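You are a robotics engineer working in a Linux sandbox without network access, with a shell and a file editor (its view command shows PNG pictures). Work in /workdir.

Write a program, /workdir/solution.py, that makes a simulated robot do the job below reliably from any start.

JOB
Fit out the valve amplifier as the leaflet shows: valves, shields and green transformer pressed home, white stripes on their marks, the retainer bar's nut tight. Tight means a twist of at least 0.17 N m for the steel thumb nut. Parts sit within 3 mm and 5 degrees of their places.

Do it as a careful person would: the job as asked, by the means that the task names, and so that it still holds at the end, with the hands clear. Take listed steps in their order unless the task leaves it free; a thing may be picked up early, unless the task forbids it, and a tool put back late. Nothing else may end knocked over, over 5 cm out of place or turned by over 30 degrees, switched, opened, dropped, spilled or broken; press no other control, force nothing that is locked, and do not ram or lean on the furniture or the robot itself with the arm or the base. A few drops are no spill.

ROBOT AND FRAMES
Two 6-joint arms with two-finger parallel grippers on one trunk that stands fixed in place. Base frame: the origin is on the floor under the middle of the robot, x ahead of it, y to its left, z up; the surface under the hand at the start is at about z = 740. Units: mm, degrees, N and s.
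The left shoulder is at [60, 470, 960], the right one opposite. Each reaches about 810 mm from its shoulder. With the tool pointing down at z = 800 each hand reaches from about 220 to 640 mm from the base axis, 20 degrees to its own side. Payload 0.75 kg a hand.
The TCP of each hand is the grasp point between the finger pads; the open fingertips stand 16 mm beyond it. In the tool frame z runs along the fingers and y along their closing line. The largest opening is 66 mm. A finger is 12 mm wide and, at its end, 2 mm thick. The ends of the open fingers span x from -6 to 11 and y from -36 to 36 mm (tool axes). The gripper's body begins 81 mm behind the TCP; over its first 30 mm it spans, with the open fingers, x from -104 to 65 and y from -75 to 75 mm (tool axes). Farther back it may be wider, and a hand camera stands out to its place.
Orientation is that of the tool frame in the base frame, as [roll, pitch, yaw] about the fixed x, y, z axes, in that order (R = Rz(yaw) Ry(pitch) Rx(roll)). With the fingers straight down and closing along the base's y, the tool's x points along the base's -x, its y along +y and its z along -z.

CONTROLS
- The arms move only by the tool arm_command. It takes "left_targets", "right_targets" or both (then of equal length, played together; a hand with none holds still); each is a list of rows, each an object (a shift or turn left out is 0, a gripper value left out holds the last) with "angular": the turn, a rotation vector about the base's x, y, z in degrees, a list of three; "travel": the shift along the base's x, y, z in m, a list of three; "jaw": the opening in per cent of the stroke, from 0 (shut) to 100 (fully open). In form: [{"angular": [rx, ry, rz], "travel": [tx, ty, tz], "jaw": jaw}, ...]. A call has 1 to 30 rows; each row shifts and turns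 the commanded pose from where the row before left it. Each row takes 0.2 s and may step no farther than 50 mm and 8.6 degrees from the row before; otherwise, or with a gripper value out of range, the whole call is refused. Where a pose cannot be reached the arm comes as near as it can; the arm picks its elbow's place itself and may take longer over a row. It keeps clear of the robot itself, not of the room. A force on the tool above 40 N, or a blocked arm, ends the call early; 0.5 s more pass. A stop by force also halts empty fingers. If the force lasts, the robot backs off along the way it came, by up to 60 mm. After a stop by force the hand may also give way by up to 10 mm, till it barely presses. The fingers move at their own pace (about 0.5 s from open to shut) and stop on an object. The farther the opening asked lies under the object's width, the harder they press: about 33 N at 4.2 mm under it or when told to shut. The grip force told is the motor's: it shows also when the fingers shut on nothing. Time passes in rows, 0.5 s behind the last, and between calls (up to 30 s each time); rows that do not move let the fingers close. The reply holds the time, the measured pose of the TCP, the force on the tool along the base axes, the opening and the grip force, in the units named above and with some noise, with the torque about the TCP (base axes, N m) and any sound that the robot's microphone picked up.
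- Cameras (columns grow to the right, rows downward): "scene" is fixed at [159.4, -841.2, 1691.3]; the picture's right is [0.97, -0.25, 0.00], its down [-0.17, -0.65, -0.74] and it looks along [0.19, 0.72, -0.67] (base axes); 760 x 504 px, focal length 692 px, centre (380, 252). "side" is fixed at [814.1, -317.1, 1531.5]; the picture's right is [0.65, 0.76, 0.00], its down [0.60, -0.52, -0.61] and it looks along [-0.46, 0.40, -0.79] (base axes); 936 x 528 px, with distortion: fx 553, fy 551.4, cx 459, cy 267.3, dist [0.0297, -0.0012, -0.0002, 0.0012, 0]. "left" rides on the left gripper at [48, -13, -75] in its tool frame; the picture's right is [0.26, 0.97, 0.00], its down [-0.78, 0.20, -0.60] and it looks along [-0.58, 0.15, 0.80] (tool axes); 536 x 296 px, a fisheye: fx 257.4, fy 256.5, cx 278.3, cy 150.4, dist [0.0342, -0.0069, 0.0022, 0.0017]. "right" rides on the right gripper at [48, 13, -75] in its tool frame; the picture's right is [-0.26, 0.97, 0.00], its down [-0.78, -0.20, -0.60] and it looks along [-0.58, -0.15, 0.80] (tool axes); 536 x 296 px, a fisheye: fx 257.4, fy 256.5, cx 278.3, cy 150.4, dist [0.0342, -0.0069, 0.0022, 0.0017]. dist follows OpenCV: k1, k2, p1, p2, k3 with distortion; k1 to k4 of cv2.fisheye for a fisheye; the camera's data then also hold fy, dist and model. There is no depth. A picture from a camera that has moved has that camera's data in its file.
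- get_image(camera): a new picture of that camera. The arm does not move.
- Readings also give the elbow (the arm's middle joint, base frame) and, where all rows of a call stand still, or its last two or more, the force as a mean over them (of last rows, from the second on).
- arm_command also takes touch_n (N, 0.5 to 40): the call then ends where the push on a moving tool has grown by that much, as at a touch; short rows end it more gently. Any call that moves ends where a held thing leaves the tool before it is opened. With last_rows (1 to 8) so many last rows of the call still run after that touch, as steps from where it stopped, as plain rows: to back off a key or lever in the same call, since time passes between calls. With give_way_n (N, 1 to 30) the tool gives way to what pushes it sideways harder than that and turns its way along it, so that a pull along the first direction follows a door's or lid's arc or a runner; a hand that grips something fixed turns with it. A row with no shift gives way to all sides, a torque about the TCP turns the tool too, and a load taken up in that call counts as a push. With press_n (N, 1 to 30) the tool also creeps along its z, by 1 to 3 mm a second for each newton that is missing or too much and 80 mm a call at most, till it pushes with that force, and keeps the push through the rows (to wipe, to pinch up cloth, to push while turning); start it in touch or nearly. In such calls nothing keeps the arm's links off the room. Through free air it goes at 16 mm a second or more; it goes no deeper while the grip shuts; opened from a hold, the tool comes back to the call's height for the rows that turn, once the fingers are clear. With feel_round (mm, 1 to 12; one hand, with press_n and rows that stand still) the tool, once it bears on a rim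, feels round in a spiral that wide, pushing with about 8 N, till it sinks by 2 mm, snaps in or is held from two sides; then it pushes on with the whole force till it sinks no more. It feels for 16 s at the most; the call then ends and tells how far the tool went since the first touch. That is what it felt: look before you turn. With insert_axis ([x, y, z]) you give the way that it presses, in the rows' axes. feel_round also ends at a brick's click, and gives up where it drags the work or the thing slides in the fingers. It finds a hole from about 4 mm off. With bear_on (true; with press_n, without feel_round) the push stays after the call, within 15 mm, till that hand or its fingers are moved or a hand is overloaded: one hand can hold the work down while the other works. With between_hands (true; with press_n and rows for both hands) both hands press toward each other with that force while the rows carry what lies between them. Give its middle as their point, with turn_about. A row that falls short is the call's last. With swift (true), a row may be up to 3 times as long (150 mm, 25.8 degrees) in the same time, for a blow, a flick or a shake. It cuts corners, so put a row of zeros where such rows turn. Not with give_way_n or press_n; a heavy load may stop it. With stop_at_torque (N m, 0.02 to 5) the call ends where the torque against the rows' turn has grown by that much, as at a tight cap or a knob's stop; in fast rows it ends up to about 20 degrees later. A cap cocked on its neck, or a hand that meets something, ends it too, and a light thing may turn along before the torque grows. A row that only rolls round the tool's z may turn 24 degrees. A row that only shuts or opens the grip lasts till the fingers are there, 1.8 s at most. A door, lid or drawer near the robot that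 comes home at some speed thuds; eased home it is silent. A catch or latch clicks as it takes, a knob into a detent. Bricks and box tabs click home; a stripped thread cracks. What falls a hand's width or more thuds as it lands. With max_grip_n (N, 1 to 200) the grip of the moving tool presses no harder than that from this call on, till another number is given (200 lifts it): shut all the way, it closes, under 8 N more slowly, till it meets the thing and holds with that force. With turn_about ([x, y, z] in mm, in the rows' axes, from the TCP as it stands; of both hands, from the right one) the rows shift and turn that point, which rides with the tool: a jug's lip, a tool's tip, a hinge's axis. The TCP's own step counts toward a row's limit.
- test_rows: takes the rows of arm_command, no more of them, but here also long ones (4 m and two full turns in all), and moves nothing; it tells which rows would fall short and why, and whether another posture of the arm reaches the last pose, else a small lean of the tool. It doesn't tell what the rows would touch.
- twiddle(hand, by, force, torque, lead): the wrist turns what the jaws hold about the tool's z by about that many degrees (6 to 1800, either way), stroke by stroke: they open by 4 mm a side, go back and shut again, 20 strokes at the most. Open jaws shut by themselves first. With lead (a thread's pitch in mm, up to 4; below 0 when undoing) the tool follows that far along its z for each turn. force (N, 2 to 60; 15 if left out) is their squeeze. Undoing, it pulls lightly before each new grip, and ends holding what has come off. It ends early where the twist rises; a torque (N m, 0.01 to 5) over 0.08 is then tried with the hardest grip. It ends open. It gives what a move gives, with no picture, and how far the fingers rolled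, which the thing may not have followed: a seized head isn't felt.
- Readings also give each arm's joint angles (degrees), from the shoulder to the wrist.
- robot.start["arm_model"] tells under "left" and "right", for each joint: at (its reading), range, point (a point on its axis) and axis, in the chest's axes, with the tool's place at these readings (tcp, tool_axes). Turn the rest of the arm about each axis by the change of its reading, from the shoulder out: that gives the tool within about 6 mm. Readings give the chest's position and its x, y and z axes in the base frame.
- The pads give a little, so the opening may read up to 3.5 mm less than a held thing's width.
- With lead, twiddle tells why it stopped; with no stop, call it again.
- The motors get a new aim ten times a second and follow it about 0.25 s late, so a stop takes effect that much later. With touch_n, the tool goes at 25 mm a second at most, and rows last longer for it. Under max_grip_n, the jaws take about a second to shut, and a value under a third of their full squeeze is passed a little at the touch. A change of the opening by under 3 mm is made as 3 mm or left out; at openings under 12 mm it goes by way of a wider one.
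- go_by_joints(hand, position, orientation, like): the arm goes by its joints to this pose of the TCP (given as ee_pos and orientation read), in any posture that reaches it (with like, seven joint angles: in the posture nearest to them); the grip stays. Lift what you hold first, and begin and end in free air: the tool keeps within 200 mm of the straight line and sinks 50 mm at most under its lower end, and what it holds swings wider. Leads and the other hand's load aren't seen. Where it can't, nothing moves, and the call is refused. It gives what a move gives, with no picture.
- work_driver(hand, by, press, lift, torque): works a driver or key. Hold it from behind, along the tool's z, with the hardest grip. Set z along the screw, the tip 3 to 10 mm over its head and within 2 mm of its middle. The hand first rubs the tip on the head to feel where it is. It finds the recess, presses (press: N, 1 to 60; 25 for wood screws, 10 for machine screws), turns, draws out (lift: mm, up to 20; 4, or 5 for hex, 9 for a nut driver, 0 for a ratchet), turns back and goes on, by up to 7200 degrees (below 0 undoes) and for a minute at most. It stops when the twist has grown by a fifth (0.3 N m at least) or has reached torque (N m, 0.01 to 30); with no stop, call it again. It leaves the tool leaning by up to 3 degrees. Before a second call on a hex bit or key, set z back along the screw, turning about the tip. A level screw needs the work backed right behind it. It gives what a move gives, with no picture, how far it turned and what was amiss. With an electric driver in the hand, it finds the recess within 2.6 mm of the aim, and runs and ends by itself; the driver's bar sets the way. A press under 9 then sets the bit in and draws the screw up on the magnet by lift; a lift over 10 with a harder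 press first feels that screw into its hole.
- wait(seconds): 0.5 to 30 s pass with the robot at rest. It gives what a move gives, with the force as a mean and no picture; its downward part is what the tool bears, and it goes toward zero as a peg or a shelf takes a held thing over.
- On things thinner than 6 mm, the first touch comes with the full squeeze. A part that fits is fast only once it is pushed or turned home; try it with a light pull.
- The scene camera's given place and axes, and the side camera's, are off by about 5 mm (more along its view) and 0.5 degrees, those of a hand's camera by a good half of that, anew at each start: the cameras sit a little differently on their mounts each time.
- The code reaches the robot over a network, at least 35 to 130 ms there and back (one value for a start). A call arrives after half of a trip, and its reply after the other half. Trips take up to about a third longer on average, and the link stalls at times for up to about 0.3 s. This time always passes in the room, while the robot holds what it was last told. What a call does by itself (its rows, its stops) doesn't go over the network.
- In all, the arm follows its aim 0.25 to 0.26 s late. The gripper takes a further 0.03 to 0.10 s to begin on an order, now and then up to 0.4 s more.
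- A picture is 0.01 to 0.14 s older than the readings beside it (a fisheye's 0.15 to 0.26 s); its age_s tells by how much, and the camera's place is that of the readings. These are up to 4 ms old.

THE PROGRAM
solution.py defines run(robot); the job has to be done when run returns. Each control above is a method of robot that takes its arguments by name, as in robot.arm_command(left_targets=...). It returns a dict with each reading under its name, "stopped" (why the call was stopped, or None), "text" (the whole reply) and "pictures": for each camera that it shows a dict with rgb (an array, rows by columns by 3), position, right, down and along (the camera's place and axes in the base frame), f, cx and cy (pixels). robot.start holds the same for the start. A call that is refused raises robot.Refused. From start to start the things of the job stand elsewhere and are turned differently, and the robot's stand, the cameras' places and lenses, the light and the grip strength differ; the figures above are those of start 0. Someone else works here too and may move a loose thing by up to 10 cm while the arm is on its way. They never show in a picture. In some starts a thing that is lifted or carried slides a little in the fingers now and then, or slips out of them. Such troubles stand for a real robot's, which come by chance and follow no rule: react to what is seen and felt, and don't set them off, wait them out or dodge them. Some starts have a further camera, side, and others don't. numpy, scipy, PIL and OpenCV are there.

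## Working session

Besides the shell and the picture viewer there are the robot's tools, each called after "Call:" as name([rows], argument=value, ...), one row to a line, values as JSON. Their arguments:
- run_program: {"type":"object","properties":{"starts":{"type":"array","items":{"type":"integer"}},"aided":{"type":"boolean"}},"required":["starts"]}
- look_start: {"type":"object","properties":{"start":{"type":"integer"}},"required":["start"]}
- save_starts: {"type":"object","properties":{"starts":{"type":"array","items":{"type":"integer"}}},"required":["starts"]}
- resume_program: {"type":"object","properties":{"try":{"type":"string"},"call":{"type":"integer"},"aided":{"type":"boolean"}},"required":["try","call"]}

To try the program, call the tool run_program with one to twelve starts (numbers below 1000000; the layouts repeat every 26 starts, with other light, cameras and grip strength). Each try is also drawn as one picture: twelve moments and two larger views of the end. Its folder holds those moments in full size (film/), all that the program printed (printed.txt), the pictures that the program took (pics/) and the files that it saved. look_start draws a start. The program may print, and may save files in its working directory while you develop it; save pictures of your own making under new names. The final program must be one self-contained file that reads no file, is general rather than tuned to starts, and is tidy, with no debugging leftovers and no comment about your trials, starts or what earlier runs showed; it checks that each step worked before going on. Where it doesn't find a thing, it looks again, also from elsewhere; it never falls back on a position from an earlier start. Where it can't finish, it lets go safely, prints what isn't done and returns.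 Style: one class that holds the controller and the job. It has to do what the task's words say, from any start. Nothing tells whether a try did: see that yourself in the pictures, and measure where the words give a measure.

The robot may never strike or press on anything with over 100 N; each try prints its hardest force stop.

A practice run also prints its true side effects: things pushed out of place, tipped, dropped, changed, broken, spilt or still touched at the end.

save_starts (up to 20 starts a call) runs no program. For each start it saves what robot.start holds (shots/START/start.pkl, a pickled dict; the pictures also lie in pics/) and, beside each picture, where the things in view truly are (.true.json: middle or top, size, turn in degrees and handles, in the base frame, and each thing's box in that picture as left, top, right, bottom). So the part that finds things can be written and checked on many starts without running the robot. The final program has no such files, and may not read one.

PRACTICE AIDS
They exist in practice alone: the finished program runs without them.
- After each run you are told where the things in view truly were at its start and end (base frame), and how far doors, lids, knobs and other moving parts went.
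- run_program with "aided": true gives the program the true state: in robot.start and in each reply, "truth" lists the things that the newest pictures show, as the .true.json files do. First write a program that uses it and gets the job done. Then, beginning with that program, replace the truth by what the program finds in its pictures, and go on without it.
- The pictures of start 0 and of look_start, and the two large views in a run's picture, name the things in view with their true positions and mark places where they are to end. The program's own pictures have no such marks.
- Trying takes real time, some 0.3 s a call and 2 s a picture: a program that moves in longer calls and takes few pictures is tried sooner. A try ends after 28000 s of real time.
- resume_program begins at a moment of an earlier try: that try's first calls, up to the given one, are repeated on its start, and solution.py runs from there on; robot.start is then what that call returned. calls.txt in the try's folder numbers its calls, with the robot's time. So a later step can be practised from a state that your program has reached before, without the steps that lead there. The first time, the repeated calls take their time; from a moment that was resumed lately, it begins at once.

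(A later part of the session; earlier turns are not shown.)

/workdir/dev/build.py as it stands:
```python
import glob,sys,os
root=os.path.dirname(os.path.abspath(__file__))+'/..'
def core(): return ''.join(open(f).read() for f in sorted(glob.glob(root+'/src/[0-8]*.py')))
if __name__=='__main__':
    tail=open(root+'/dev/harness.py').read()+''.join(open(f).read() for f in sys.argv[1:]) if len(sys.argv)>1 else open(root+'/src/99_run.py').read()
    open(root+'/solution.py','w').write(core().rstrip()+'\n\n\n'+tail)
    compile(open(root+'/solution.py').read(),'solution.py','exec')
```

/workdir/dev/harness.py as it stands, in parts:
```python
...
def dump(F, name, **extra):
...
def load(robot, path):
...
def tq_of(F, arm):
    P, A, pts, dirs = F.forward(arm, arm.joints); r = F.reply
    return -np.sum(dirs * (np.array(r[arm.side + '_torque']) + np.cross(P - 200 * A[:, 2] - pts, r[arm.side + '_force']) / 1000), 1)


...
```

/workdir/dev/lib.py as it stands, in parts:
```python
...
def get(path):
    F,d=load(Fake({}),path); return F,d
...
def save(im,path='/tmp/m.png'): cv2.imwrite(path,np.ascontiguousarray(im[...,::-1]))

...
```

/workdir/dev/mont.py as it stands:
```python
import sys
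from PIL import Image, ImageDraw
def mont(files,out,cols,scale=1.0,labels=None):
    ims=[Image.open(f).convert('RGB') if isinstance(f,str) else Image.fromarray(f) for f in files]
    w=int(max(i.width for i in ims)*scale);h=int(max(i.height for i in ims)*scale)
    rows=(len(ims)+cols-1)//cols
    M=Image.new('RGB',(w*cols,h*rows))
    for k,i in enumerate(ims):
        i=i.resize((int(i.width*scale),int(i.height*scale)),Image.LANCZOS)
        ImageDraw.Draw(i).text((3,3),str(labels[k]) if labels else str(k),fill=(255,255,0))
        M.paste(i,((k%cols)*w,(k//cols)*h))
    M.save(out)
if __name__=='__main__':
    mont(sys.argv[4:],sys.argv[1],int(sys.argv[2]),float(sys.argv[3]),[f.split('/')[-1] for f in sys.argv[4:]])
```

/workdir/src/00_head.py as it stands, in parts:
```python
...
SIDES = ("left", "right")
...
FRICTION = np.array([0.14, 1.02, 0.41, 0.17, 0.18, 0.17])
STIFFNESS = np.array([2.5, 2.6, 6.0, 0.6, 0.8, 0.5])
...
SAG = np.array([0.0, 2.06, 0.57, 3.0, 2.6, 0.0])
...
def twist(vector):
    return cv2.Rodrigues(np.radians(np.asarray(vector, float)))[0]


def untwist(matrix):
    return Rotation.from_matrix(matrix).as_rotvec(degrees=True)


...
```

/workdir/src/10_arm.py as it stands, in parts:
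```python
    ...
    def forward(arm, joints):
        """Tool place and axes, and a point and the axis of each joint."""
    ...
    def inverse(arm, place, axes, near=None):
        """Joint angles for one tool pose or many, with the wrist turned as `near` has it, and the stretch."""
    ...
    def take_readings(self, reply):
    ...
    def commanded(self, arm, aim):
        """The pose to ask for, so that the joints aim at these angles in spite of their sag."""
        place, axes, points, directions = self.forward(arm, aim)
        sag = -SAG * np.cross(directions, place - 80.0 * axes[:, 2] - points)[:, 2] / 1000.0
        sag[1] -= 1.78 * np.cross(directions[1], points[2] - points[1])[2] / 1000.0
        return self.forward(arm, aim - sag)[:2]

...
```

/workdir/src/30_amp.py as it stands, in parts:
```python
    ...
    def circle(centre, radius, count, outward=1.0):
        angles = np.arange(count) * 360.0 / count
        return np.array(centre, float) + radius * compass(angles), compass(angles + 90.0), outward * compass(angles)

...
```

View /tmp/m.png

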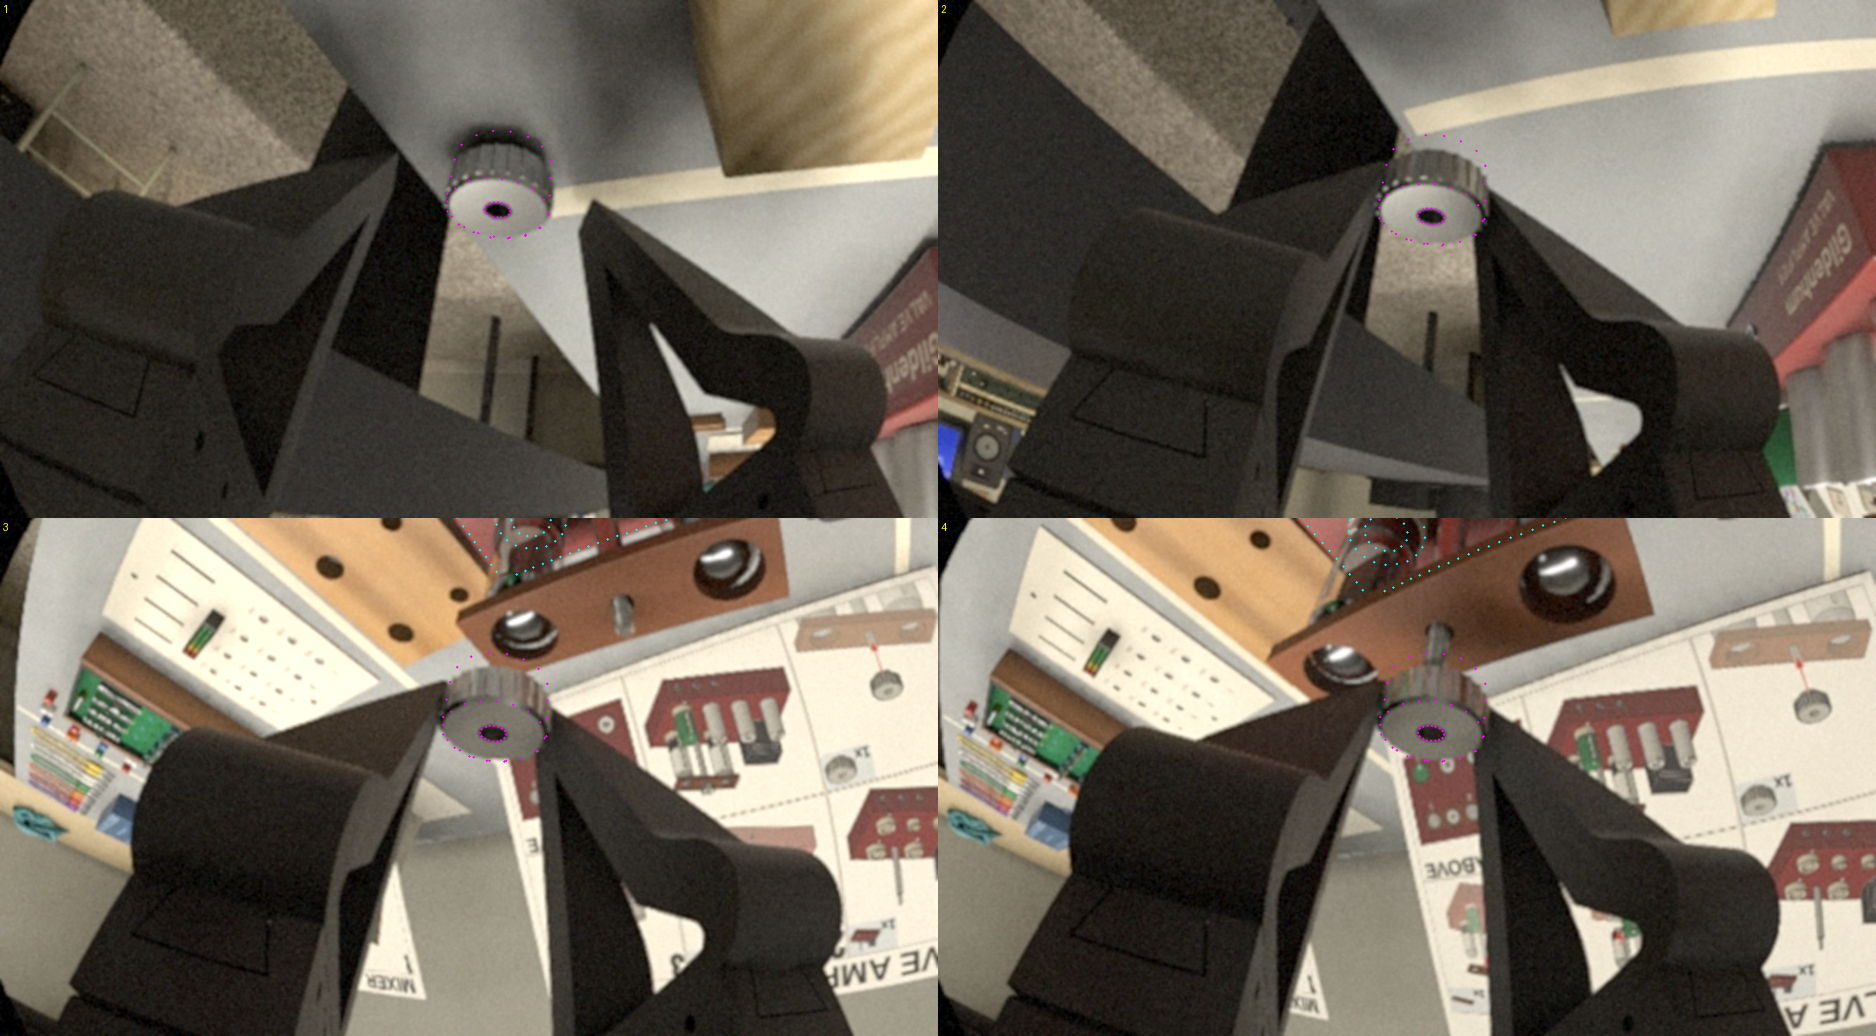

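```bash
cd /workdir/dev; cat > /tmp/q.py <<'E'
from lib import *
F,d=get('/workdir/runs/040_start0/m1.pkl'); arm=F.arms['left']
for n,name,kw,r in d['log']:
    if 611<=n<=629 and name=='arm_command':
        F.take_readings(r); print(n,len(kw['left_targets']),r['left_joint angles'],arm.joints,'%.1f'%F.inverse(arm,*F.forward(arm,arm.joints)[:2])[1],r['t'],[l for l in r['text'].split('\n') if 'reach' in l or 'short' in l or 'slow' in l or 'allow' in l])
        if n in (623,624):
            for x in kw['left_targets']: print('    ',np.array(x['travel'])*1000,np.array(x.get('angular',[0,0,0])))
            print(r['text'])
print(arm.error)
E
PYTHONPATH=$PYTHONPATH:. python3 /tmp/q.py
```

```text
611 3 [46.9, 43.5, 0.0, 53.9, -2.0, 57.4, -6.5] [46.95 43.38 53.98 -2.02 57.4  -6.4 ] 564.4 933.7 ["left joints allow a turn about the tool's z of: [170.0, -180.0]"]
612 2 [46.9, 43.5, 0.0, 53.8, -2.0, 57.6, -6.6] [46.95 43.45 53.8  -1.99 57.61 -6.52] 564.8 934.6 ["left joints allow a turn about the tool's z of: [160.0, -180.0]"]
613 2 [46.9, 43.5, 0.0, 53.7, -2.0, 57.6, -6.6] [46.94 43.42 53.83 -1.97 57.51 -6.53] 564.7 935.8 ["left joints allow a turn about the tool's z of: [160.0, -180.0]"]
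614 3 [47.0, 43.1, 0.0, 50.4, -1.9, 61.4, -6.6] [46.96 42.9  50.62 -1.95 61.24 -6.54] 570.6 937.0 ["left joints allow a turn about the tool's z of: [160.0, -180.0]"]
615 1 [47.0, 43.1, 0.0, 50.3, -1.9, 61.4, -6.6] [46.98 42.9  50.58 -1.96 61.28 -6.52] 570.7 937.7 ["left joints allow a turn about the tool's z of: [160.0, -180.0]"]
616 12 [52.9, 50.4, 0.0, 36.4, -21.6, 75.9, 45.4] [ 52.91  50.3   36.49 -21.66  75.96  45.52] 591.4 940.9 ["left joints allow a turn about the tool's z of: [220.0, -130.0]"]
617 5 [53.1, 49.6, 0.0, 41.1, -22.0, 72.2, 47.2] [ 53.12  49.46  41.37 -22.01  72.01  47.26] 585.2 942.4 ["left joints allow a turn about the tool's z of: [220.0, -120.0]"]
618 3 [53.1, 49.9, 0.0, 40.5, -21.6, 72.2, 46.7] [ 53.1   49.84  40.56 -21.65  72.21  46.71] 586.3 943.6 ["left joints allow a turn about the tool's z of: [220.0, -120.0]"]
619 3 [53.0, 50.5, 0.0, 41.2, -22.0, 72.1, 47.2] [ 52.96  50.37  41.36 -21.94  72.    47.27] 585.2 944.7 ["left joints allow a turn about the tool's z of: [220.0, -120.0]"]
620 2 [53.0, 50.5, 0.0, 41.1, -22.1, 72.2, 47.3] [ 53.02  50.36  41.32 -22.12  72.1   47.47] 585.3 945.7 ["left joints allow a turn about the tool's z of: [220.0, -120.0]"]
621 2 [53.0, 50.3, 0.0, 40.8, -22.0, 72.2, 47.1] [ 53.03  50.11  41.03 -21.98  72.07  47.17] 585.7 946.6 ["left joints allow a turn about the tool's z of: [220.0, -120.0]"]
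622 3 [53.0, 50.2, 0.0, 40.7, -21.8, 72.1, 47.1] [ 53.06  49.86  41.25 -21.87  71.87  47.25] 585.4 948.0 ["left joints allow a turn about the tool's z of: [220.0, -120.0]"]
623 17 [41.1, 51.4, 0.0, 36.6, 16.9, 75.2, -53.8] [ 41.05  51.17  36.97  16.91  75.05 -53.82] 590.8 952.0 ["left joints allow a turn about the tool's z of: [120.0, -230.0]"]
     [1.5  2.13 3.01] [ 0.12 -0.08 -5.69]
     [-0.05  0.2  -0.36] [ 0.47 -0.09 -5.62]
     [-0.02  0.25 -0.38] [ 0.48 -0.09 -5.6 ]
     [ 0.02  0.3  -0.4 ] [ 0.48 -0.09 -5.58]
     [ 0.06  0.34 -0.42] [ 0.49 -0.09 -5.56]
     [ 0.1   0.37 -0.44] [ 0.5  -0.08 -5.54]
     [ 0.14  0.4  -0.46] [ 0.5  -0.08 -5.52]
     [ 0.18  0.4  -0.46] [ 0.5  -0.08 -5.51]
     [  0.97  -0.41 -17.8 ] [ 1.59  1.1  -5.52]
     [ 0.19  0.4  -0.49] [ 0.39  0.08 -5.52]
     [ 0.2   0.38 -0.49] [ 0.38  0.08 -5.52]
     [ 0.2   0.36 -0.47] [ 0.38  0.09 -5.51]
     [ 0.2   0.32 -0.45] [ 0.37  0.1  -5.5 ]
     [ 0.2   0.27 -0.41] [ 0.36  0.1  -5.49]
     [ 0.2   0.22 -0.37] [ 0.35  0.1  -5.48]
     [0. 0. 0.] [0 0 0]
     [0. 0. 0.] [0 0 0]
t: 952.0
left_ee_pos: [497.2, 14.7, 928.0]
left_orientation: [176.7, 23.5, 86.4]
left_force: [-24.3, 20.5, -5.8]
left_mean force: [-23.46, 18.98, -4.96]
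left_torque: [-0.16, -0.34, 0.14]
left_gripper_width: 22.8
left_gripper_force: 33.0
left_joint angles: [41.1, 51.4, 0.0, 36.6, 16.9, 75.2, -53.8]
left_elbow: [265.0, 292.0, 1100.8]
right_ee_pos: [369.3, -425.6, 1089.8]
right_orientation: [177.5, 12.6, 179.4]
right_force: [0.5, 0.3, 0.3]
right_mean force: [-0.04, -0.27, 0.32]
right_torque: [0.0, 0.01, -0.01]
right_gripper_width: 44.2
right_gripper_force: 0.0
right_joint angles: [7.7, -17.0, 0.0, 103.1, 0.7, 81.2, 8.0]
right_elbow: [28.8, -474.0, 1263.9]
left joints allow a turn about the tool's z of: [120.0, -230.0]
chest position: [0.1, -0.0, 960.0]
chest axes: [[1.0, 0.0, 0.0], [0.0, 1.0, 0.0], [0.0, 0.0, 1.0]]
624 2 [40.7, 52.5, 0.0, 30.2, 18.0, 79.3, -53.0] [ 40.66  52.44  30.07  18.01  79.46 -52.95] 597.8 953.0 ["left joints allow a turn about the tool's z of: [120.0, -220.0]"]
     [ 1.12 -2.95 25.82] [-1.66 -0.08  0.17]
     [0. 0. 0.] [0 0 0]
t: 953.0
left_ee_pos: [500.2, 11.8, 953.8]
left_orientation: [176.5, 25.2, 86.1]
left_force: [-24.0, 20.2, -7.1]
left_torque: [-0.17, -0.34, 0.08]
left_gripper_width: 22.8
left_gripper_force: 32.6
left_joint angles: [40.7, 52.5, 0.0, 30.2, 18.0, 79.3, -53.0]
left_elbow: [268.0, 291.0, 1095.8]
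right_ee_pos: [369.3, -425.6, 1089.8]
right_orientation: [177.5, 12.6, 179.4]
right_force: [-0.2, -0.8, -0.7]
right_torque: [-0.01, -0.01, -0.04]
right_gripper_width: 44.2
right_gripper_force: 0.0
right_joint angles: [7.7, -17.0, 0.0, 103.1, 0.7, 81.2, 8.0]
right_elbow: [28.8, -474.0, 1263.9]
left joints allow a turn about the tool's z of: [120.0, -220.0]
chest position: [0.1, -0.0, 960.0]
chest axes: [[1.0, 0.0, 0.0], [0.0, 1.0, 0.0], [0.0, 0.0, 1.0]]
625 2 [40.7, 53.0, 0.0, 28.9, 17.9, 80.1, -52.8] [ 40.65  52.95  28.92  17.93  80.16 -52.85] 598.8 954.2 ["left joints allow a turn about the tool's z of: [120.0, -220.0]"]
626 1 [40.7, 53.4, 0.0, 28.0, 17.9, 80.6, -52.7] [ 40.63  53.21  28.29  17.99  80.47 -52.75] 599.3 955.0 ["left joints allow a turn about the tool's z of: [120.0, -220.0]"]
627 1 [40.7, 53.4, 0.0, 27.9, 17.9, 80.6, -52.7] [ 40.65  53.1   28.46  17.93  80.32 -52.74] 599.2 955.8 ["left joints allow a turn about the tool's z of: [120.0, -220.0]"]
628 20 [53.0, 48.8, 0.0, 39.0, -22.6, 74.5, 46.8] [ 53.    48.51  39.4  -22.6   74.39  46.93] 587.8 960.4 ["left joints allow a turn about the tool's z of: [220.0, -120.0]"]
629 4 [53.6, 49.6, 0.0, 39.6, -22.7, 73.8, 47.9] [ 53.56  49.37  39.87 -22.75  73.8   47.94] 587.2 961.7 ["left joints allow a turn about the tool's z of: [220.0, -120.0]"]
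[-0.95 -0.33  0.23  3.09  0.85  3.4  -0.15  0.5   0.2  -0.86 -0.05 -5.97 -0.21  0.01  0.02]
```

```bash
cd /workdir/dev; cat > /tmp/q.py <<'E'
from lib import *
F,d=get('/workdir/runs/040_start0/m1.pkl'); arm=F.arms['left']
L={n:(kw,r) for n,name,kw,r in d['log'] if name=='arm_command'}
# integrate true commanded pose from all rows since the beginning of the log, anchored at one place by torque
def est_aim(r):
    F.take_readings(r); t=tq_of(F,arm)/STIFFNESS; return arm.joints+t+[0,.3,0,0,0,0]
P=A=None
for n in sorted(L):
    kw,r=L[n]
    if 'left_targets' not in kw: continue
    aim=est_aim(r); Pe,Ae=F.commanded(arm,aim)
    if P is None: P,A=Pe,Ae
    else:
        for x in kw['left_targets']: P=P+np.array(x['travel'])*1000; A=twist(x.get('angular',[0,0,0]))@A
    J=F.inverse(arm,P,A,arm.joints)[0]
    print(n,'cmd-est',Pe-P,untwist(Ae@A.T),'| Jcmd-J',J-arm.joints,'| tq/k',tq_of(F,arm)/STIFFNESS,'J',arm.joints[1:3])
E
PYTHONPATH=$PYTHONPATH:. python3 /tmp/q.py
```

```text
581 cmd-est [0. 0. 0.] [0. 0. 0.] | Jcmd-J [-0.1  -2.27 -0.51 -0.08  0.43 -0.07] | tq/k [-0.1  -0.93 -0.33 -0.2   0.5  -0.07] J [44.31 52.01]
582 cmd-est [ 1.23 -3.12  2.81] [-0.95  0.05  0.96] | Jcmd-J [ 0.05  0.22  0.19 -1.29 -0.44  0.75] | tq/k [-0.1   0.47  0.3   0.2  -0.48  0.17] J [ 19.66 130.89]
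584 cmd-est [ 1.25 -0.57  4.69] [-0.5  -0.21  1.1 ] | Jcmd-J [ 0.03  0.93 -0.13 -0.31 -0.4  -0.22] | tq/k [-0.21  0.54  0.29  0.18 -0.44  0.2 ] J [ 19.05 131.22]
585 cmd-est [-0.28 -0.53  2.43] [-0.62  0.16  0.46] | Jcmd-J [ 0.27 -0.99 -0.09 -0.79 -0.57  0.69] | tq/k [ 0.02 -0.85  0.26  0.09 -0.43  0.11] J [ 19.02 131.21]
586 cmd-est [-0.78 -1.12  1.91] [-0.65  0.01  0.64] | Jcmd-J [-0.11  0.37 -0.82 -1.18 -0.19  0.8 ] | tq/k [-0.18  0.57 -0.29  0.09 -0.42  0.08] J [ 22.31 130.75]
587 cmd-est [ 0.93 -2.45  2.69] [-0.85 -0.03  0.56] | Jcmd-J [-0.04  0.3   0.12 -1.15 -0.25  0.83] | tq/k [-0.18  0.55  0.26  0.1  -0.22  0.04] J [ 23.04 130.72]
589 cmd-est [ 2.44 -2.01  3.28] [-0.82 -0.43  0.3 ] | Jcmd-J [ 0.24  0.31  0.12 -0.99 -0.37  0.66] | tq/k [ 0.02  0.4   0.21 -0.14 -0.46 -0.14] J [ 23.56 130.72]
590 cmd-est [-0.09 -2.15  1.43] [-0.54  0.09  0.35] | Jcmd-J [ 0.15 -1.31  0.04 -0.97 -0.47  0.4 ] | tq/k [ 0.19 -0.83  0.14 -0.08 -0.46 -0.06] J [ 23.38 130.81]
591 cmd-est [-3.88  0.54 -1.98] [-0.05  1.4   0.73] | Jcmd-J [ 0.09 -1.26  0.08 -0.87 -0.26  0.33] | tq/k [-0.1  -0.1   0.31  0.12  0.32  0.12] J [ 23.33 130.78]
592 cmd-est [-2.61 -1.49  1.41] [-0.57  0.81  0.04] | Jcmd-J [ 0.03 -1.49 -0.5  -1.06 -0.16  0.6 ] | tq/k [-0.02 -0.97 -0.36 -0.09  0.5  -0.06] J [ 16.03 130.47]
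594 cmd-est [-0.89 -1.2   1.78] [ 0.23 -0.55  0.43] | Jcmd-J [-0.25 -0.63 -0.19  0.81  0.16 -0.89] | tq/k [ 0.16  0.76 -0.27 -0.12  0.46  0.01] J [42.39 47.41]
596 cmd-est [-1.02 -4.51  2.46] [-0.43 -0.9   0.55] | Jcmd-J [-0.54 -2.67  0.    1.21  0.1  -1.3 ] | tq/k [ 0.09 -1.39  0.17  0.21 -0.55  0.1 ] J [42.12 53.  ]
598 cmd-est [ 2.4  -0.88  1.85] [-0.3  -0.99  0.59] | Jcmd-J [-0.15 -2.57 -0.14  0.78  0.25 -1.08] | tq/k [-0.   -1.33  0.21 -0.17 -0.51 -0.15] J [42.1  54.04]
599 cmd-est [ 0.23 -1.19  3.23] [-0.13 -0.64  0.58] | Jcmd-J [-0.1  -2.51 -0.22  1.    0.54 -0.96] | tq/k [ 0.19 -1.35 -0.11  0.13  0.45  0.1 ] J [42.04 54.12]
600 cmd-est [-0.32 -1.29  0.98] [-0.03 -0.54  0.72] | Jcmd-J [-0.25 -2.41 -0.41  1.18  0.73 -1.13] | tq/k [ 0.12 -1.18 -0.04  0.2   0.46  0.18] J [41.94 54.32]
601 cmd-est [ 0.79 -1.38  5.36] [-0.52 -1.23  0.68] | Jcmd-J [-0.27 -0.13 -0.55  1.16  0.52 -1.21] | tq/k [ 0.06  0.53  0.28  0.07 -0.46  0.06] J [42.   54.44]
602 cmd-est [-0.35 -0.96 -0.43] [ 0.18 -0.86  0.43] | Jcmd-J [-0.28  0.54 -0.62  1.09  0.55 -1.17] | tq/k [ 0.13  1.69  0.21 -0.13 -0.17 -0.06] J [42.3  54.44]
603 cmd-est [-0.56 -0.04  0.7 ] [ 0.62 -0.68  0.38] | Jcmd-J [-0.29  0.21 -0.37  1.1   0.32 -1.16] | tq/k [ 0.12  1.47 -0.08 -0.25  0.48 -0.13] J [42.42 54.19]
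604 cmd-est [-2.44 -2.07  0.29] [ 0.43 -0.61  0.24] | Jcmd-J [-0.29  0.24 -0.37  1.1   0.32 -1.16] | tq/k [ 0.33  1.49  0.04 -0.09  0.28 -0.06] J [42.42 54.19]
605 cmd-est [-0.24 -2.69 -1.29] [-0.06 -0.91  0.29] | Jcmd-J [-0.58  0.05 -0.27  0.77  0.54 -1.13] | tq/k [-0.11  1.41  0.4  -0.27 -0.44 -0.13] J [42.47 54.1 ]
606 cmd-est [-1.14 -1.18 -0.27] [ 0.39 -0.23  0.28] | Jcmd-J [-0.2  -0.02 -0.07  0.89 -0.16 -0.76] | tq/k [ 0.16  1.5  -0.11  0.12  0.19  0.04] J [42.6  53.91]
607 cmd-est [ 0.73 -1.15  3.91] [-0.12 -0.78  0.45] | Jcmd-J [-0.59 -0.39 -0.12  0.73  0.35 -0.99] | tq/k [-0.33  0.73 -0.03 -0.14  0.22 -0.08] J [43.02 53.96]
608 cmd-est [ 0.03 -2.78  3.28] [-0.49 -0.96  0.5 ] | Jcmd-J [-0.6  -0.15 -0.23  0.87  0.33 -1.08] | tq/k [-0.2   0.87  0.3   0.02 -0.5   0.05] J [43.23 54.06]
609 cmd-est [-1.55 -0.31 -3.34] [ 0.66 -0.41  0.39] | Jcmd-J [-0.32  0.26 -0.29  1.04  0.62 -1.1 ] | tq/k [ 0.13  1.71  0.39 -0.18  0.42  0.01] J [43.34 54.1 ]
610 cmd-est [-2.86 -3.05  3.33] [ 0.12 -0.65  0.21] | Jcmd-J [-0.33 -0.7  -0.21  1.01  0.55 -0.98] | tq/k [ 0.33  0.37  0.03 -0.02  0.61  0.11] J [43.37 53.97]
611 cmd-est [-1.05 -1.47 -1.34] [ 0.41 -0.59  0.38] | Jcmd-J [-0.55  0.34 -0.23  0.99  0.59 -0.96] | tq/k [-0.07  1.79  0.13 -0.19  0.39  0.17] J [43.38 53.98]
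612 cmd-est [ 0.6  -0.34 -0.18] [ 0.21 -0.47  0.61] | Jcmd-J [-0.39 -0.85 -0.4   1.02  0.16 -1.05] | tq/k [-0.16  0.59 -0.22  0.06  0.09  0.01] J [43.45 53.8 ]
613 cmd-est [2.18 0.64 2.86] [-0.03 -0.7   0.77] | Jcmd-J [-0.38 -0.82 -0.43  1.    0.26 -1.04] | tq/k [-0.3   0.38 -0.27  0.03  0.14  0.03] J [43.42 53.83]
614 cmd-est [-1.3  -0.45  0.46] [ 0.21 -0.39  0.46] | Jcmd-J [-0.41 -2.56 -1.    0.95  0.57 -0.95] | tq/k [-0.06 -1.46 -0.37  0.1   0.45 -0.02] J [42.9  50.62]
615 cmd-est [-0.97 -0.33  0.78] [ 0.21 -0.46  0.49] | Jcmd-J [-0.42 -2.56 -0.97  0.96  0.53 -0.97] | tq/k [-0.08 -1.46 -0.37  0.04  0.41 -0.02] J [42.9  50.58]
616 cmd-est [ 0.42 -1.31  1.53] [ 0.59 -0.38  0.37] | Jcmd-J [-0.41 -1.67  1.91  0.59 -2.14  0.03] | tq/k [-0.12  0.85 -0.15 -0.   -0.52  0.09] J [50.3  36.49]
617 cmd-est [ 0.86 -0.7   1.71] [ 0.34 -0.74  0.64] | Jcmd-J [-0.35 -3.13  0.92  0.87 -0.9  -0.7 ] | tq/k [-0.05 -1.23  0.1  -0.07 -0.15  0.07] J [49.46 41.37]
618 cmd-est [-2.34 -4.16  5.41] [ 0.08 -1.04  0.07] | Jcmd-J [-0.61 -0.97  0.61  1.01 -1.09 -0.7 ] | tq/k [ 0.12  0.56 -0.09  0.03 -0.51 -0.01] J [49.84 40.56]
619 cmd-est [-4.1  -3.44  2.59] [ 0.78 -0.54  0.12] | Jcmd-J [-0.57 -1.11  1.02  0.75 -1.06 -0.6 ] | tq/k [ 0.26  0.79 -0.03 -0.18  0.36 -0.06] J [50.37 41.36]
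620 cmd-est [ 0.59 -0.54 -3.07] [ 0.98 -0.51  0.74] | Jcmd-J [-0.35 -3.5   1.06  0.96 -1.42 -0.8 ] | tq/k [ 0.04 -0.94 -0.18 -0.18 -0.21 -0.01] J [50.36 41.32]
621 cmd-est [ 0.49 -1.21 -1.39] [ 0.75 -0.42  0.63] | Jcmd-J [-0.3  -3.82  1.3   0.82 -1.66 -0.52] | tq/k [ 0.06 -1.28 -0.24 -0.05 -0.33  0.06] J [50.11 41.03]
622 cmd-est [-1.59 -2.14 -7.9 ] [0.95 0.17 0.57] | Jcmd-J [-0.33 -3.56  1.08  0.72 -1.46 -0.6 ] | tq/k [ 0.13 -0.7  -0.01  0.15 -0.34  0.14] J [49.86 41.25]
623 cmd-est [-2.38 -1.85  1.42] [-0.28 -0.01  0.61] | Jcmd-J [-0.35  0.06 -1.67  0.29  1.35 -0.68] | tq/k [-0.06  0.71 -0.18  0.18  0.48  0.01] J [51.17 36.97]
624 cmd-est [-1.15 -1.48  1.31] [-0.3   0.08  0.29] | Jcmd-J [-0.17 -0.45 -0.7   0.12  0.76 -0.22] | tq/k [-0.04  0.68 -0.09  0.17  0.46  0.14] J [52.44 30.07]
625 cmd-est [1.54 0.6  1.26] [ 0.04 -0.12  0.39] | Jcmd-J [-0.16 -0.96  0.44  0.21  0.07 -0.33] | tq/k [-0.23  0.71 -0.05 -0.13  0.43  0.09] J [52.95 28.92]
626 cmd-est [ 0.23 -1.2   0.75] [ 0.07 -0.05  0.15] | Jcmd-J [-0.14 -1.29  1.07  0.14 -0.24 -0.42] | tq/k [-0.02  0.76 -0.05 -0.17  0.46  0.04] J [53.21 28.29]
627 cmd-est [ 0.68 -0.85  1.85] [-0.   -0.19  0.23] | Jcmd-J [-0.16 -1.18  0.9   0.2  -0.09 -0.43] | tq/k [-0.08  0.68 -0.05 -0.15  0.46  0.03] J [53.1  28.46]
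628 cmd-est [-0.67 -1.29  3.68] [ 0.47 -1.03  0.18] | Jcmd-J [-0.41 -0.71  0.36  0.98 -1.   -0.54] | tq/k [ 0.09  0.79  0.03 -0.17 -0.49 -0.02] J [48.51 39.4 ]
629 cmd-est [-1.12 -1.6   2.93] [ 0.59 -0.83  0.47] | Jcmd-J [-0.34 -1.03  1.1   0.93 -1.24 -0.86] | tq/k [ 0.22  0.85  0.13 -0.19 -0.14 -0.16] J [49.37 39.87]
630 cmd-est [-0.4  -1.21  2.53] [ 0.6  -0.81  0.52] | Jcmd-J [-0.68 -1.15  1.01  0.96 -1.34 -0.75] | tq/k [-0.2   0.81 -0.04 -0.14 -0.24 -0.08] J [49.43 39.96]
631 cmd-est [-0.55 -1.93  5.88] [ 0.1  -1.03  0.81] | Jcmd-J [-0.7  -0.99  1.1   1.26 -1.11 -1.2 ] | tq/k [-0.17  0.61  0.15  0.14 -0.16 -0.04] J [49.47 41.09]
632 cmd-est [-1.85 -1.57  3.72] [ 0.38 -0.64  0.53] | Jcmd-J [-0.61 -0.86  0.78  0.93 -0.77 -0.82] | tq/k [-0.08  0.73  0.13  0.07  0.24  0.02] J [49.64 41.49]
633 cmd-est [-1.58 -2.14  4.01] [ 0.39 -0.9   0.23] | Jcmd-J [-0.64 -0.88  0.48  0.92 -1.16 -0.75] | tq/k [-0.06  0.64 -0.   -0.12 -0.46 -0.07] J [49.66 41.79]
634 cmd-est [ 0.87 -0.15  5.75] [ 0.19 -1.1   0.41] | Jcmd-J [-0.39 -2.92  0.37  0.93 -0.96 -0.72] | tq/k [-0.09 -1.63  0.05 -0.15 -0.5  -0.08] J [49.61 41.97]
635 cmd-est [-1.09 -0.41  1.54] [ 0.53 -0.54  0.63] | Jcmd-J [-0.49 -2.69  0.47  0.96 -1.05 -0.8 ] | tq/k [-0.06 -1.01  0.02  0.03 -0.14  0.05] J [49.38 41.87]
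636 cmd-est [-0.44 -1.6   5.38] [-0.29 -0.9   0.49] | Jcmd-J [-0.46 -2.64  0.12  0.85 -0.61 -0.84] | tq/k [-0.1  -1.49  0.07  0.1  -0.48  0.09] J [49.34 42.22]
```

```bash
cd /workdir/dev; cat > cmdfit.py <<'E'
from lib import *
from scipy.optimize import least_squares
def logs(spec):
    L={}
    for pat,hi in spec:
        for p in glob.glob('/workdir/runs/'+pat+'/*.pkl'):
            try: d=pickle.load(open(p,'rb'))
            except Exception as e: continue
            for n,name,kw,r in d.get('log',[]):
                if n<=hi and n not in L: L[n]=(name,kw,r)
    return L
def series(F,L,side):
    arm=F.arms[side]; dP=np.zeros(3); dA=np.eye(3); out=[]; prev=None
    for n in sorted(L):
        name,kw,r=L[n]
        if name!='arm_command' or side+'_targets' not in kw: continue
        if r['stopped'] or 'short by' in r['text']: print('stop at',n); break
        rows=kw[side+'_targets']
        for x in rows: dP=dP+np.array(x['travel'])*1000; dA=twist(x.get('angular',[0,0,0]))@dA
        F.take_readings(r); rest=sum(1 for x in rows[::-1][:3] if 'angular' not in x)
        read=np.delete(r[side+'_joint angles'],2)
        mf=r.get(side+'_mean force'); t1=tq_of(F,arm)
        if mf: F.reply=dict(r); F.reply[side+'_force']=mf
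        out.append(Record(n=n,dP=dP,dA=dA,J=arm.joints.copy(),read=read,tq=tq_of(F,arm),tq1=t1,dJ=arm.joints-(arm.joints if prev is None else prev),rest=rest,gap=arm.gap,grip=r[side+'_gripper_force'],rows=len(rows))); prev=arm.joints.copy()
    return out
if __name__=='__main__':
    F,d=get('/workdir/runs/040_start0/m1.pkl')
    L=logs([('031_start0',67),('037_start0',542),('038_start0',580),('040_start0',636)]); print(len(L),max(L))
    S={s:series(F,L,s) for s in SIDES}; pickle.dump(S,open('/tmp/S.pkl','wb')); print({s:len(v) for s,v in S.items()})
    st=pickle.load(open('/workdir/shots/0/start.pkl','rb'))
    for side in SIDES:
        arm=F.arms[side]; X=S[side]; P0=np.array(st[side+'_ee_pos']); A0=Rotation.from_euler('xyz',st[side+'_orientation'],degrees=True).as_matrix()
        J=np.array([x.J for x in X]); T=np.array([x.tq for x in X]); dJ=np.array([x.dJ for x in X])
        lev=np.array([(lambda P,A,pts,dirs: np.r_[-np.cross(dirs,P-80*A[:,2]-pts)[:,2]/1000,-np.cross(dirs[1],pts[2]-pts[1])[2]/1000])(*F.forward(arm,j)) for j in J])
        def trail(e):
            return np.array([F.inverse(arm,P0+e[:3]+x.dP,x.dA@twist(e[3:6])@A0,x.J)[0]-x.J for x in X])
        def res(e):
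            D=trail(e)+SAG*lev[:,:6]; D[:,1]+=1.78*lev[:,6]
            D[:,1]-=T[:,1]*e[6]+e[7]+e[10]*lev[:,1]+e[11]*lev[:,6]; D[:,2]-=T[:,2]*e[8]+e[9]+e[12]*lev[:,2]
            return D
        sol=least_squares(lambda e:(res(e)/[.2,.3,.3,.3,.3,.3]).ravel(),np.r_[np.zeros(6),1/2.6,.3,1/6,0,0,0,0],loss='soft_l1')
        e=sol.x; D=res(e); print(side,'E0',e[:6],'k',1/e[6],1/e[8],'zero',e[7],e[9],'sag corr',e[10:]); print('  rms',D.std(0),'mad',1.48*np.median(np.abs(D-np.median(D,0)),0),'mean',D.mean(0))
        pickle.dump((e,D,trail(e),lev,J,T,dJ),open(f'/tmp/fit_{side}.pkl','wb'))
E
python3 cmdfit.py
```

```text
569 636
{'left': 278, 'right': 209}
left E0 [ 121.68  221.05 -123.37    0.1   -13.3     0.36] k 1.4195052296405701 -3.0097926322157065 zero 31.544091403036024 -23.05311902176838 sag corr [-18.65  78.33 -60.81]
  rms [ 1.89  5.73 13.25  2.09  7.82  3.1 ] mad [ 1.17  3.29 11.45  0.9   8.11  1.55] mean [-0.38 -0.31 -0.92  0.34  2.   -0.09]
right E0 [ 139.3  -164.06 -280.9     0.69  -12.45   -1.79] k 2.0987751493291715 -1.7127040109634946 zero 122.19381511327876 -137.90135904194116 sag corr [-91.02 -67.31 272.82]
  rms [ 3.39 10.5  16.03  2.3   9.73  4.97] mad [3.41 3.43 9.69 2.26 4.59 3.38] mean [ 0.25 -1.8   0.3   0.96 -3.68  0.46]
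```

```bash
cd /workdir/dev; python3 - <<'E'
s=open('cmdfit.py').read()
s=s.replace("P0=np.array(st[side+'_ee_pos']); A0=Rotation.from_euler('xyz',st[side+'_orientation'],degrees=True).as_matrix()","P0,A0=F.commanded(arm,X[0].J); P0=P0-X[0].dP; A0=X[0].dA.T@A0")
open('cmdfit.py','w').write(s)
E
python3 cmdfit.py
```

```text
569 636
{'left': 278, 'right': 209}
left E0 [ 1.25  0.3   0.9  -0.19 -0.14  0.13] k 2.672556459386414 5.379671259419334 zero -0.05769923399286999 0.3348682553758983 sag corr [ 0.7  -0.27 -1.38]
  rms [0.17 0.35 0.43 0.23 0.38 0.27] mad [0.18 0.28 0.31 0.23 0.38 0.24] mean [ 0.01 -0.03  0.    0.04  0.04 -0.01]
right E0 [-2.53 -0.25  2.94  0.03 -0.51 -0.19] k 2.7558982520098754 5.869817238430336 zero 0.03127554881404556 -0.5413643666134806 sag corr [0.52 0.61 0.69]
  rms [0.15 0.36 0.37 0.4  0.42 0.32] mad [0.14 0.32 0.38 0.32 0.32 0.28] mean [-0.03 -0.03 -0.01  0.08 -0.01 -0.01]
```

```bash
cd /workdir/dev; cat > /tmp/q.py <<'E'
from lib import *
S=pickle.load(open('/tmp/S.pkl','rb'))
im=np.full((1000,1800,3),255,np.uint8)
for k,side in enumerate(SIDES):
    e,D,tr,lev,J,T,dJ=pickle.load(open(f'/tmp/fit_{side}.pkl','rb')); X=S[side]; R=np.array([x.read for x in X])
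    print(side,'corr',np.corrcoef(D[:,1],D[:,2])[0,1],'fine-read rms',(J-R).std(0),(J-R).mean(0))
    rows=[D[:,1]+.5*D[:,2],D[:,2],(J-R)[:,2],D[:,4],J[:,2]/100-.7]
    for i,y in enumerate(rows):
        y0=k*500+i*100+50; cv2.line(im,(0,y0),(1800,y0),(200,200,200))
        for n,v in enumerate(y): cv2.circle(im,(10+n*6,int(y0-v*45)),2,(0,0,255) if X[n].grip>10 else (0,0,0),-1)
save(im)
E
PYTHONPATH=$PYTHONPATH:. python3 /tmp/q.py
```

```text
left corr -0.5774990901154584 fine-read rms [0.04 0.05 0.09 0.06 0.07 0.06] [-0.01 -0.14  0.15  0.02 -0.04  0.02]
right corr -0.3739384631906845 fine-read rms [0.03 0.06 0.11 0.1  0.08 0.11] [ 0.   -0.14  0.17  0.01 -0.04  0.04]
```

View /tmp/m.png

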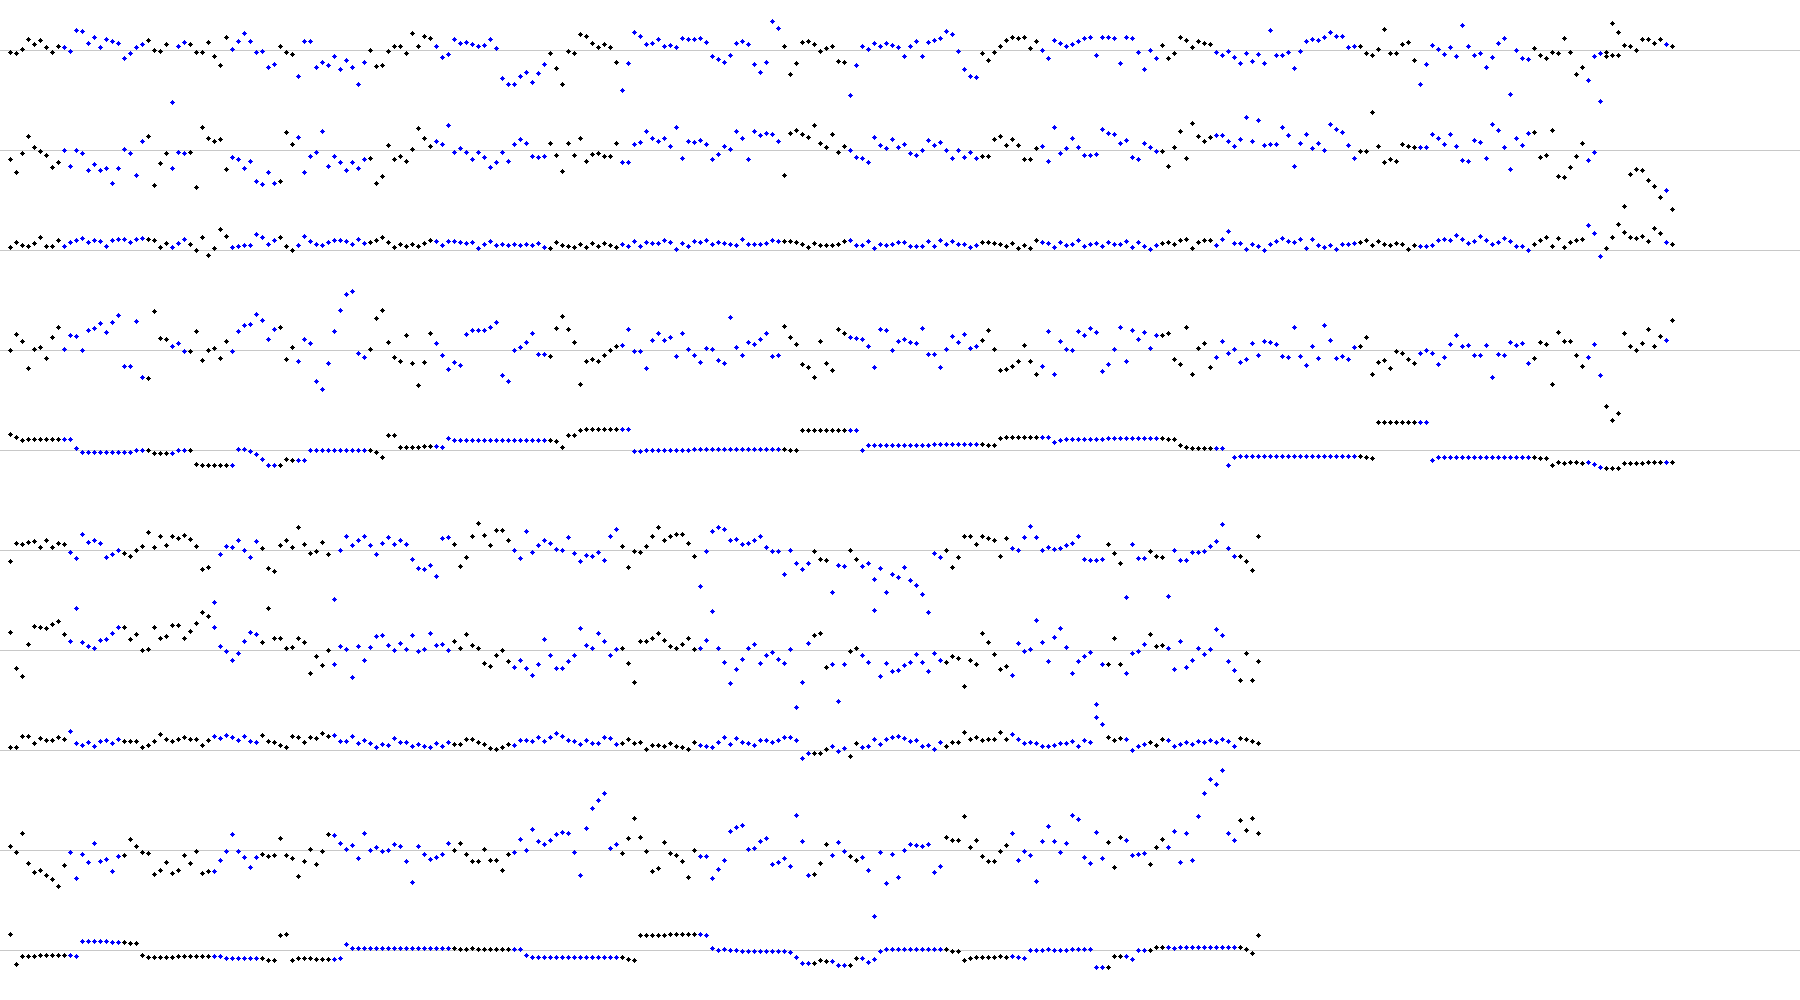

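```bash
cd /workdir/dev; cat > cmdfit2.py <<'E'
from lib import *
from scipy.optimize import least_squares
F,d=get('/workdir/runs/040_start0/m1.pkl')
S=pickle.load(open('/tmp/S.pkl','rb'))
im=np.full((1000,1800,3),255,np.uint8)
for k,side in enumerate(SIDES):
    arm=F.arms[side]; X=S[side]; P0,A0=F.commanded(arm,X[0].J); P0=P0-X[0].dP; A0=X[0].dA.T@A0
    J=np.array([x.J for x in X]); T=np.array([x.tq for x in X]); dJ=np.array([x.dJ for x in X]); grip=np.array([x.grip>10 for x in X]); rows=np.array([x.rows for x in X])
    lev=np.array([(lambda P,A,pts,dirs: np.r_[-np.cross(dirs,P-80*A[:,2]-pts)[:,2]/1000,-np.cross(dirs[1],pts[2]-pts[1])[2]/1000])(*F.forward(arm,j)) for j in J])
    def trail(e):
        D=np.array([F.inverse(arm,P0+e[:3]+x.dP,x.dA@twist(e[3:6])@A0,x.J)[0]-x.J for x in X])+SAG*lev[:,:6]; D[:,1]+=1.78*lev[:,6]+e[6]*lev[:,1]+e[7]*lev[:,6]+e[8]; D[:,2]+=e[9]*lev[:,2]+e[10]; D[:,3]+=e[11]*lev[:,3]; D[:,4]+=e[12]*lev[:,4]+e[13]
        return D
    slid=(np.abs(dJ)>[.3,.25,.5,.5,.5,.5])
    def res(e):
        D=trail(e); return ((np.abs(D)-e[14:20])*slid)
    e0=np.r_[np.zeros(14),FRICTION]
    sol=least_squares(lambda e:np.r_[(res(e)/.15).ravel(),(e-e0)[6:14]/1.],e0,loss='cauchy')
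    e=sol.x; D=trail(e); R=res(e); print(side,'E0',e[:6],'sag',e[6:14],'fric',e[14:]); print('  mad',[round(1.48*np.median(np.abs(R[slid[:,j],j])),2) for j in range(6)],slid.sum(0))
    for i in range(5):
        y0=k*500+i*100+50; cv2.line(im,(0,y0),(1800,y0),(200,200,200)); sc=30 if i==1 else 60
        for s in (-1,1): cv2.line(im,(0,int(y0+s*sc*e[14+i])),(1800,int(y0+s*sc*e[14+i])),(200,255,200))
        for n,v in enumerate(D[:,i]): cv2.circle(im,(10+n*6,int(y0-v*sc)),2 if slid[n,i] else 1,(0,0,255) if X[n].grip>10 else (0,0,0),-1)
save(im)
E
python3 cmdfit2.py
```

```text
left E0 [ 1.01  0.56 -0.12 -0.13 -0.05  0.1 ] sag [-0.91  0.06  0.5   0.45 -0.13  0.31 -0.26  0.16] fric [0.15 1.13 0.49 0.15 0.29 0.2 ]
  mad [np.float64(0.1), np.float64(0.29), np.float64(0.26), np.float64(0.15), np.float64(0.18), np.float64(0.19)] [ 51 143  89  78 122  99]
right E0 [-2.34  0.04  0.32  0.02 -0.37 -0.24] sag [-1.25  1.92 -0.27 -0.09  0.47  0.17 -7.06  0.45] fric [0.14 1.23 0.33 0.19 0.23 0.23]
  mad [np.float64(0.11), np.float64(0.23), np.float64(0.23), np.float64(0.18), np.float64(0.22), np.float64(0.19)] [ 43 106  70  78  99  88]
```

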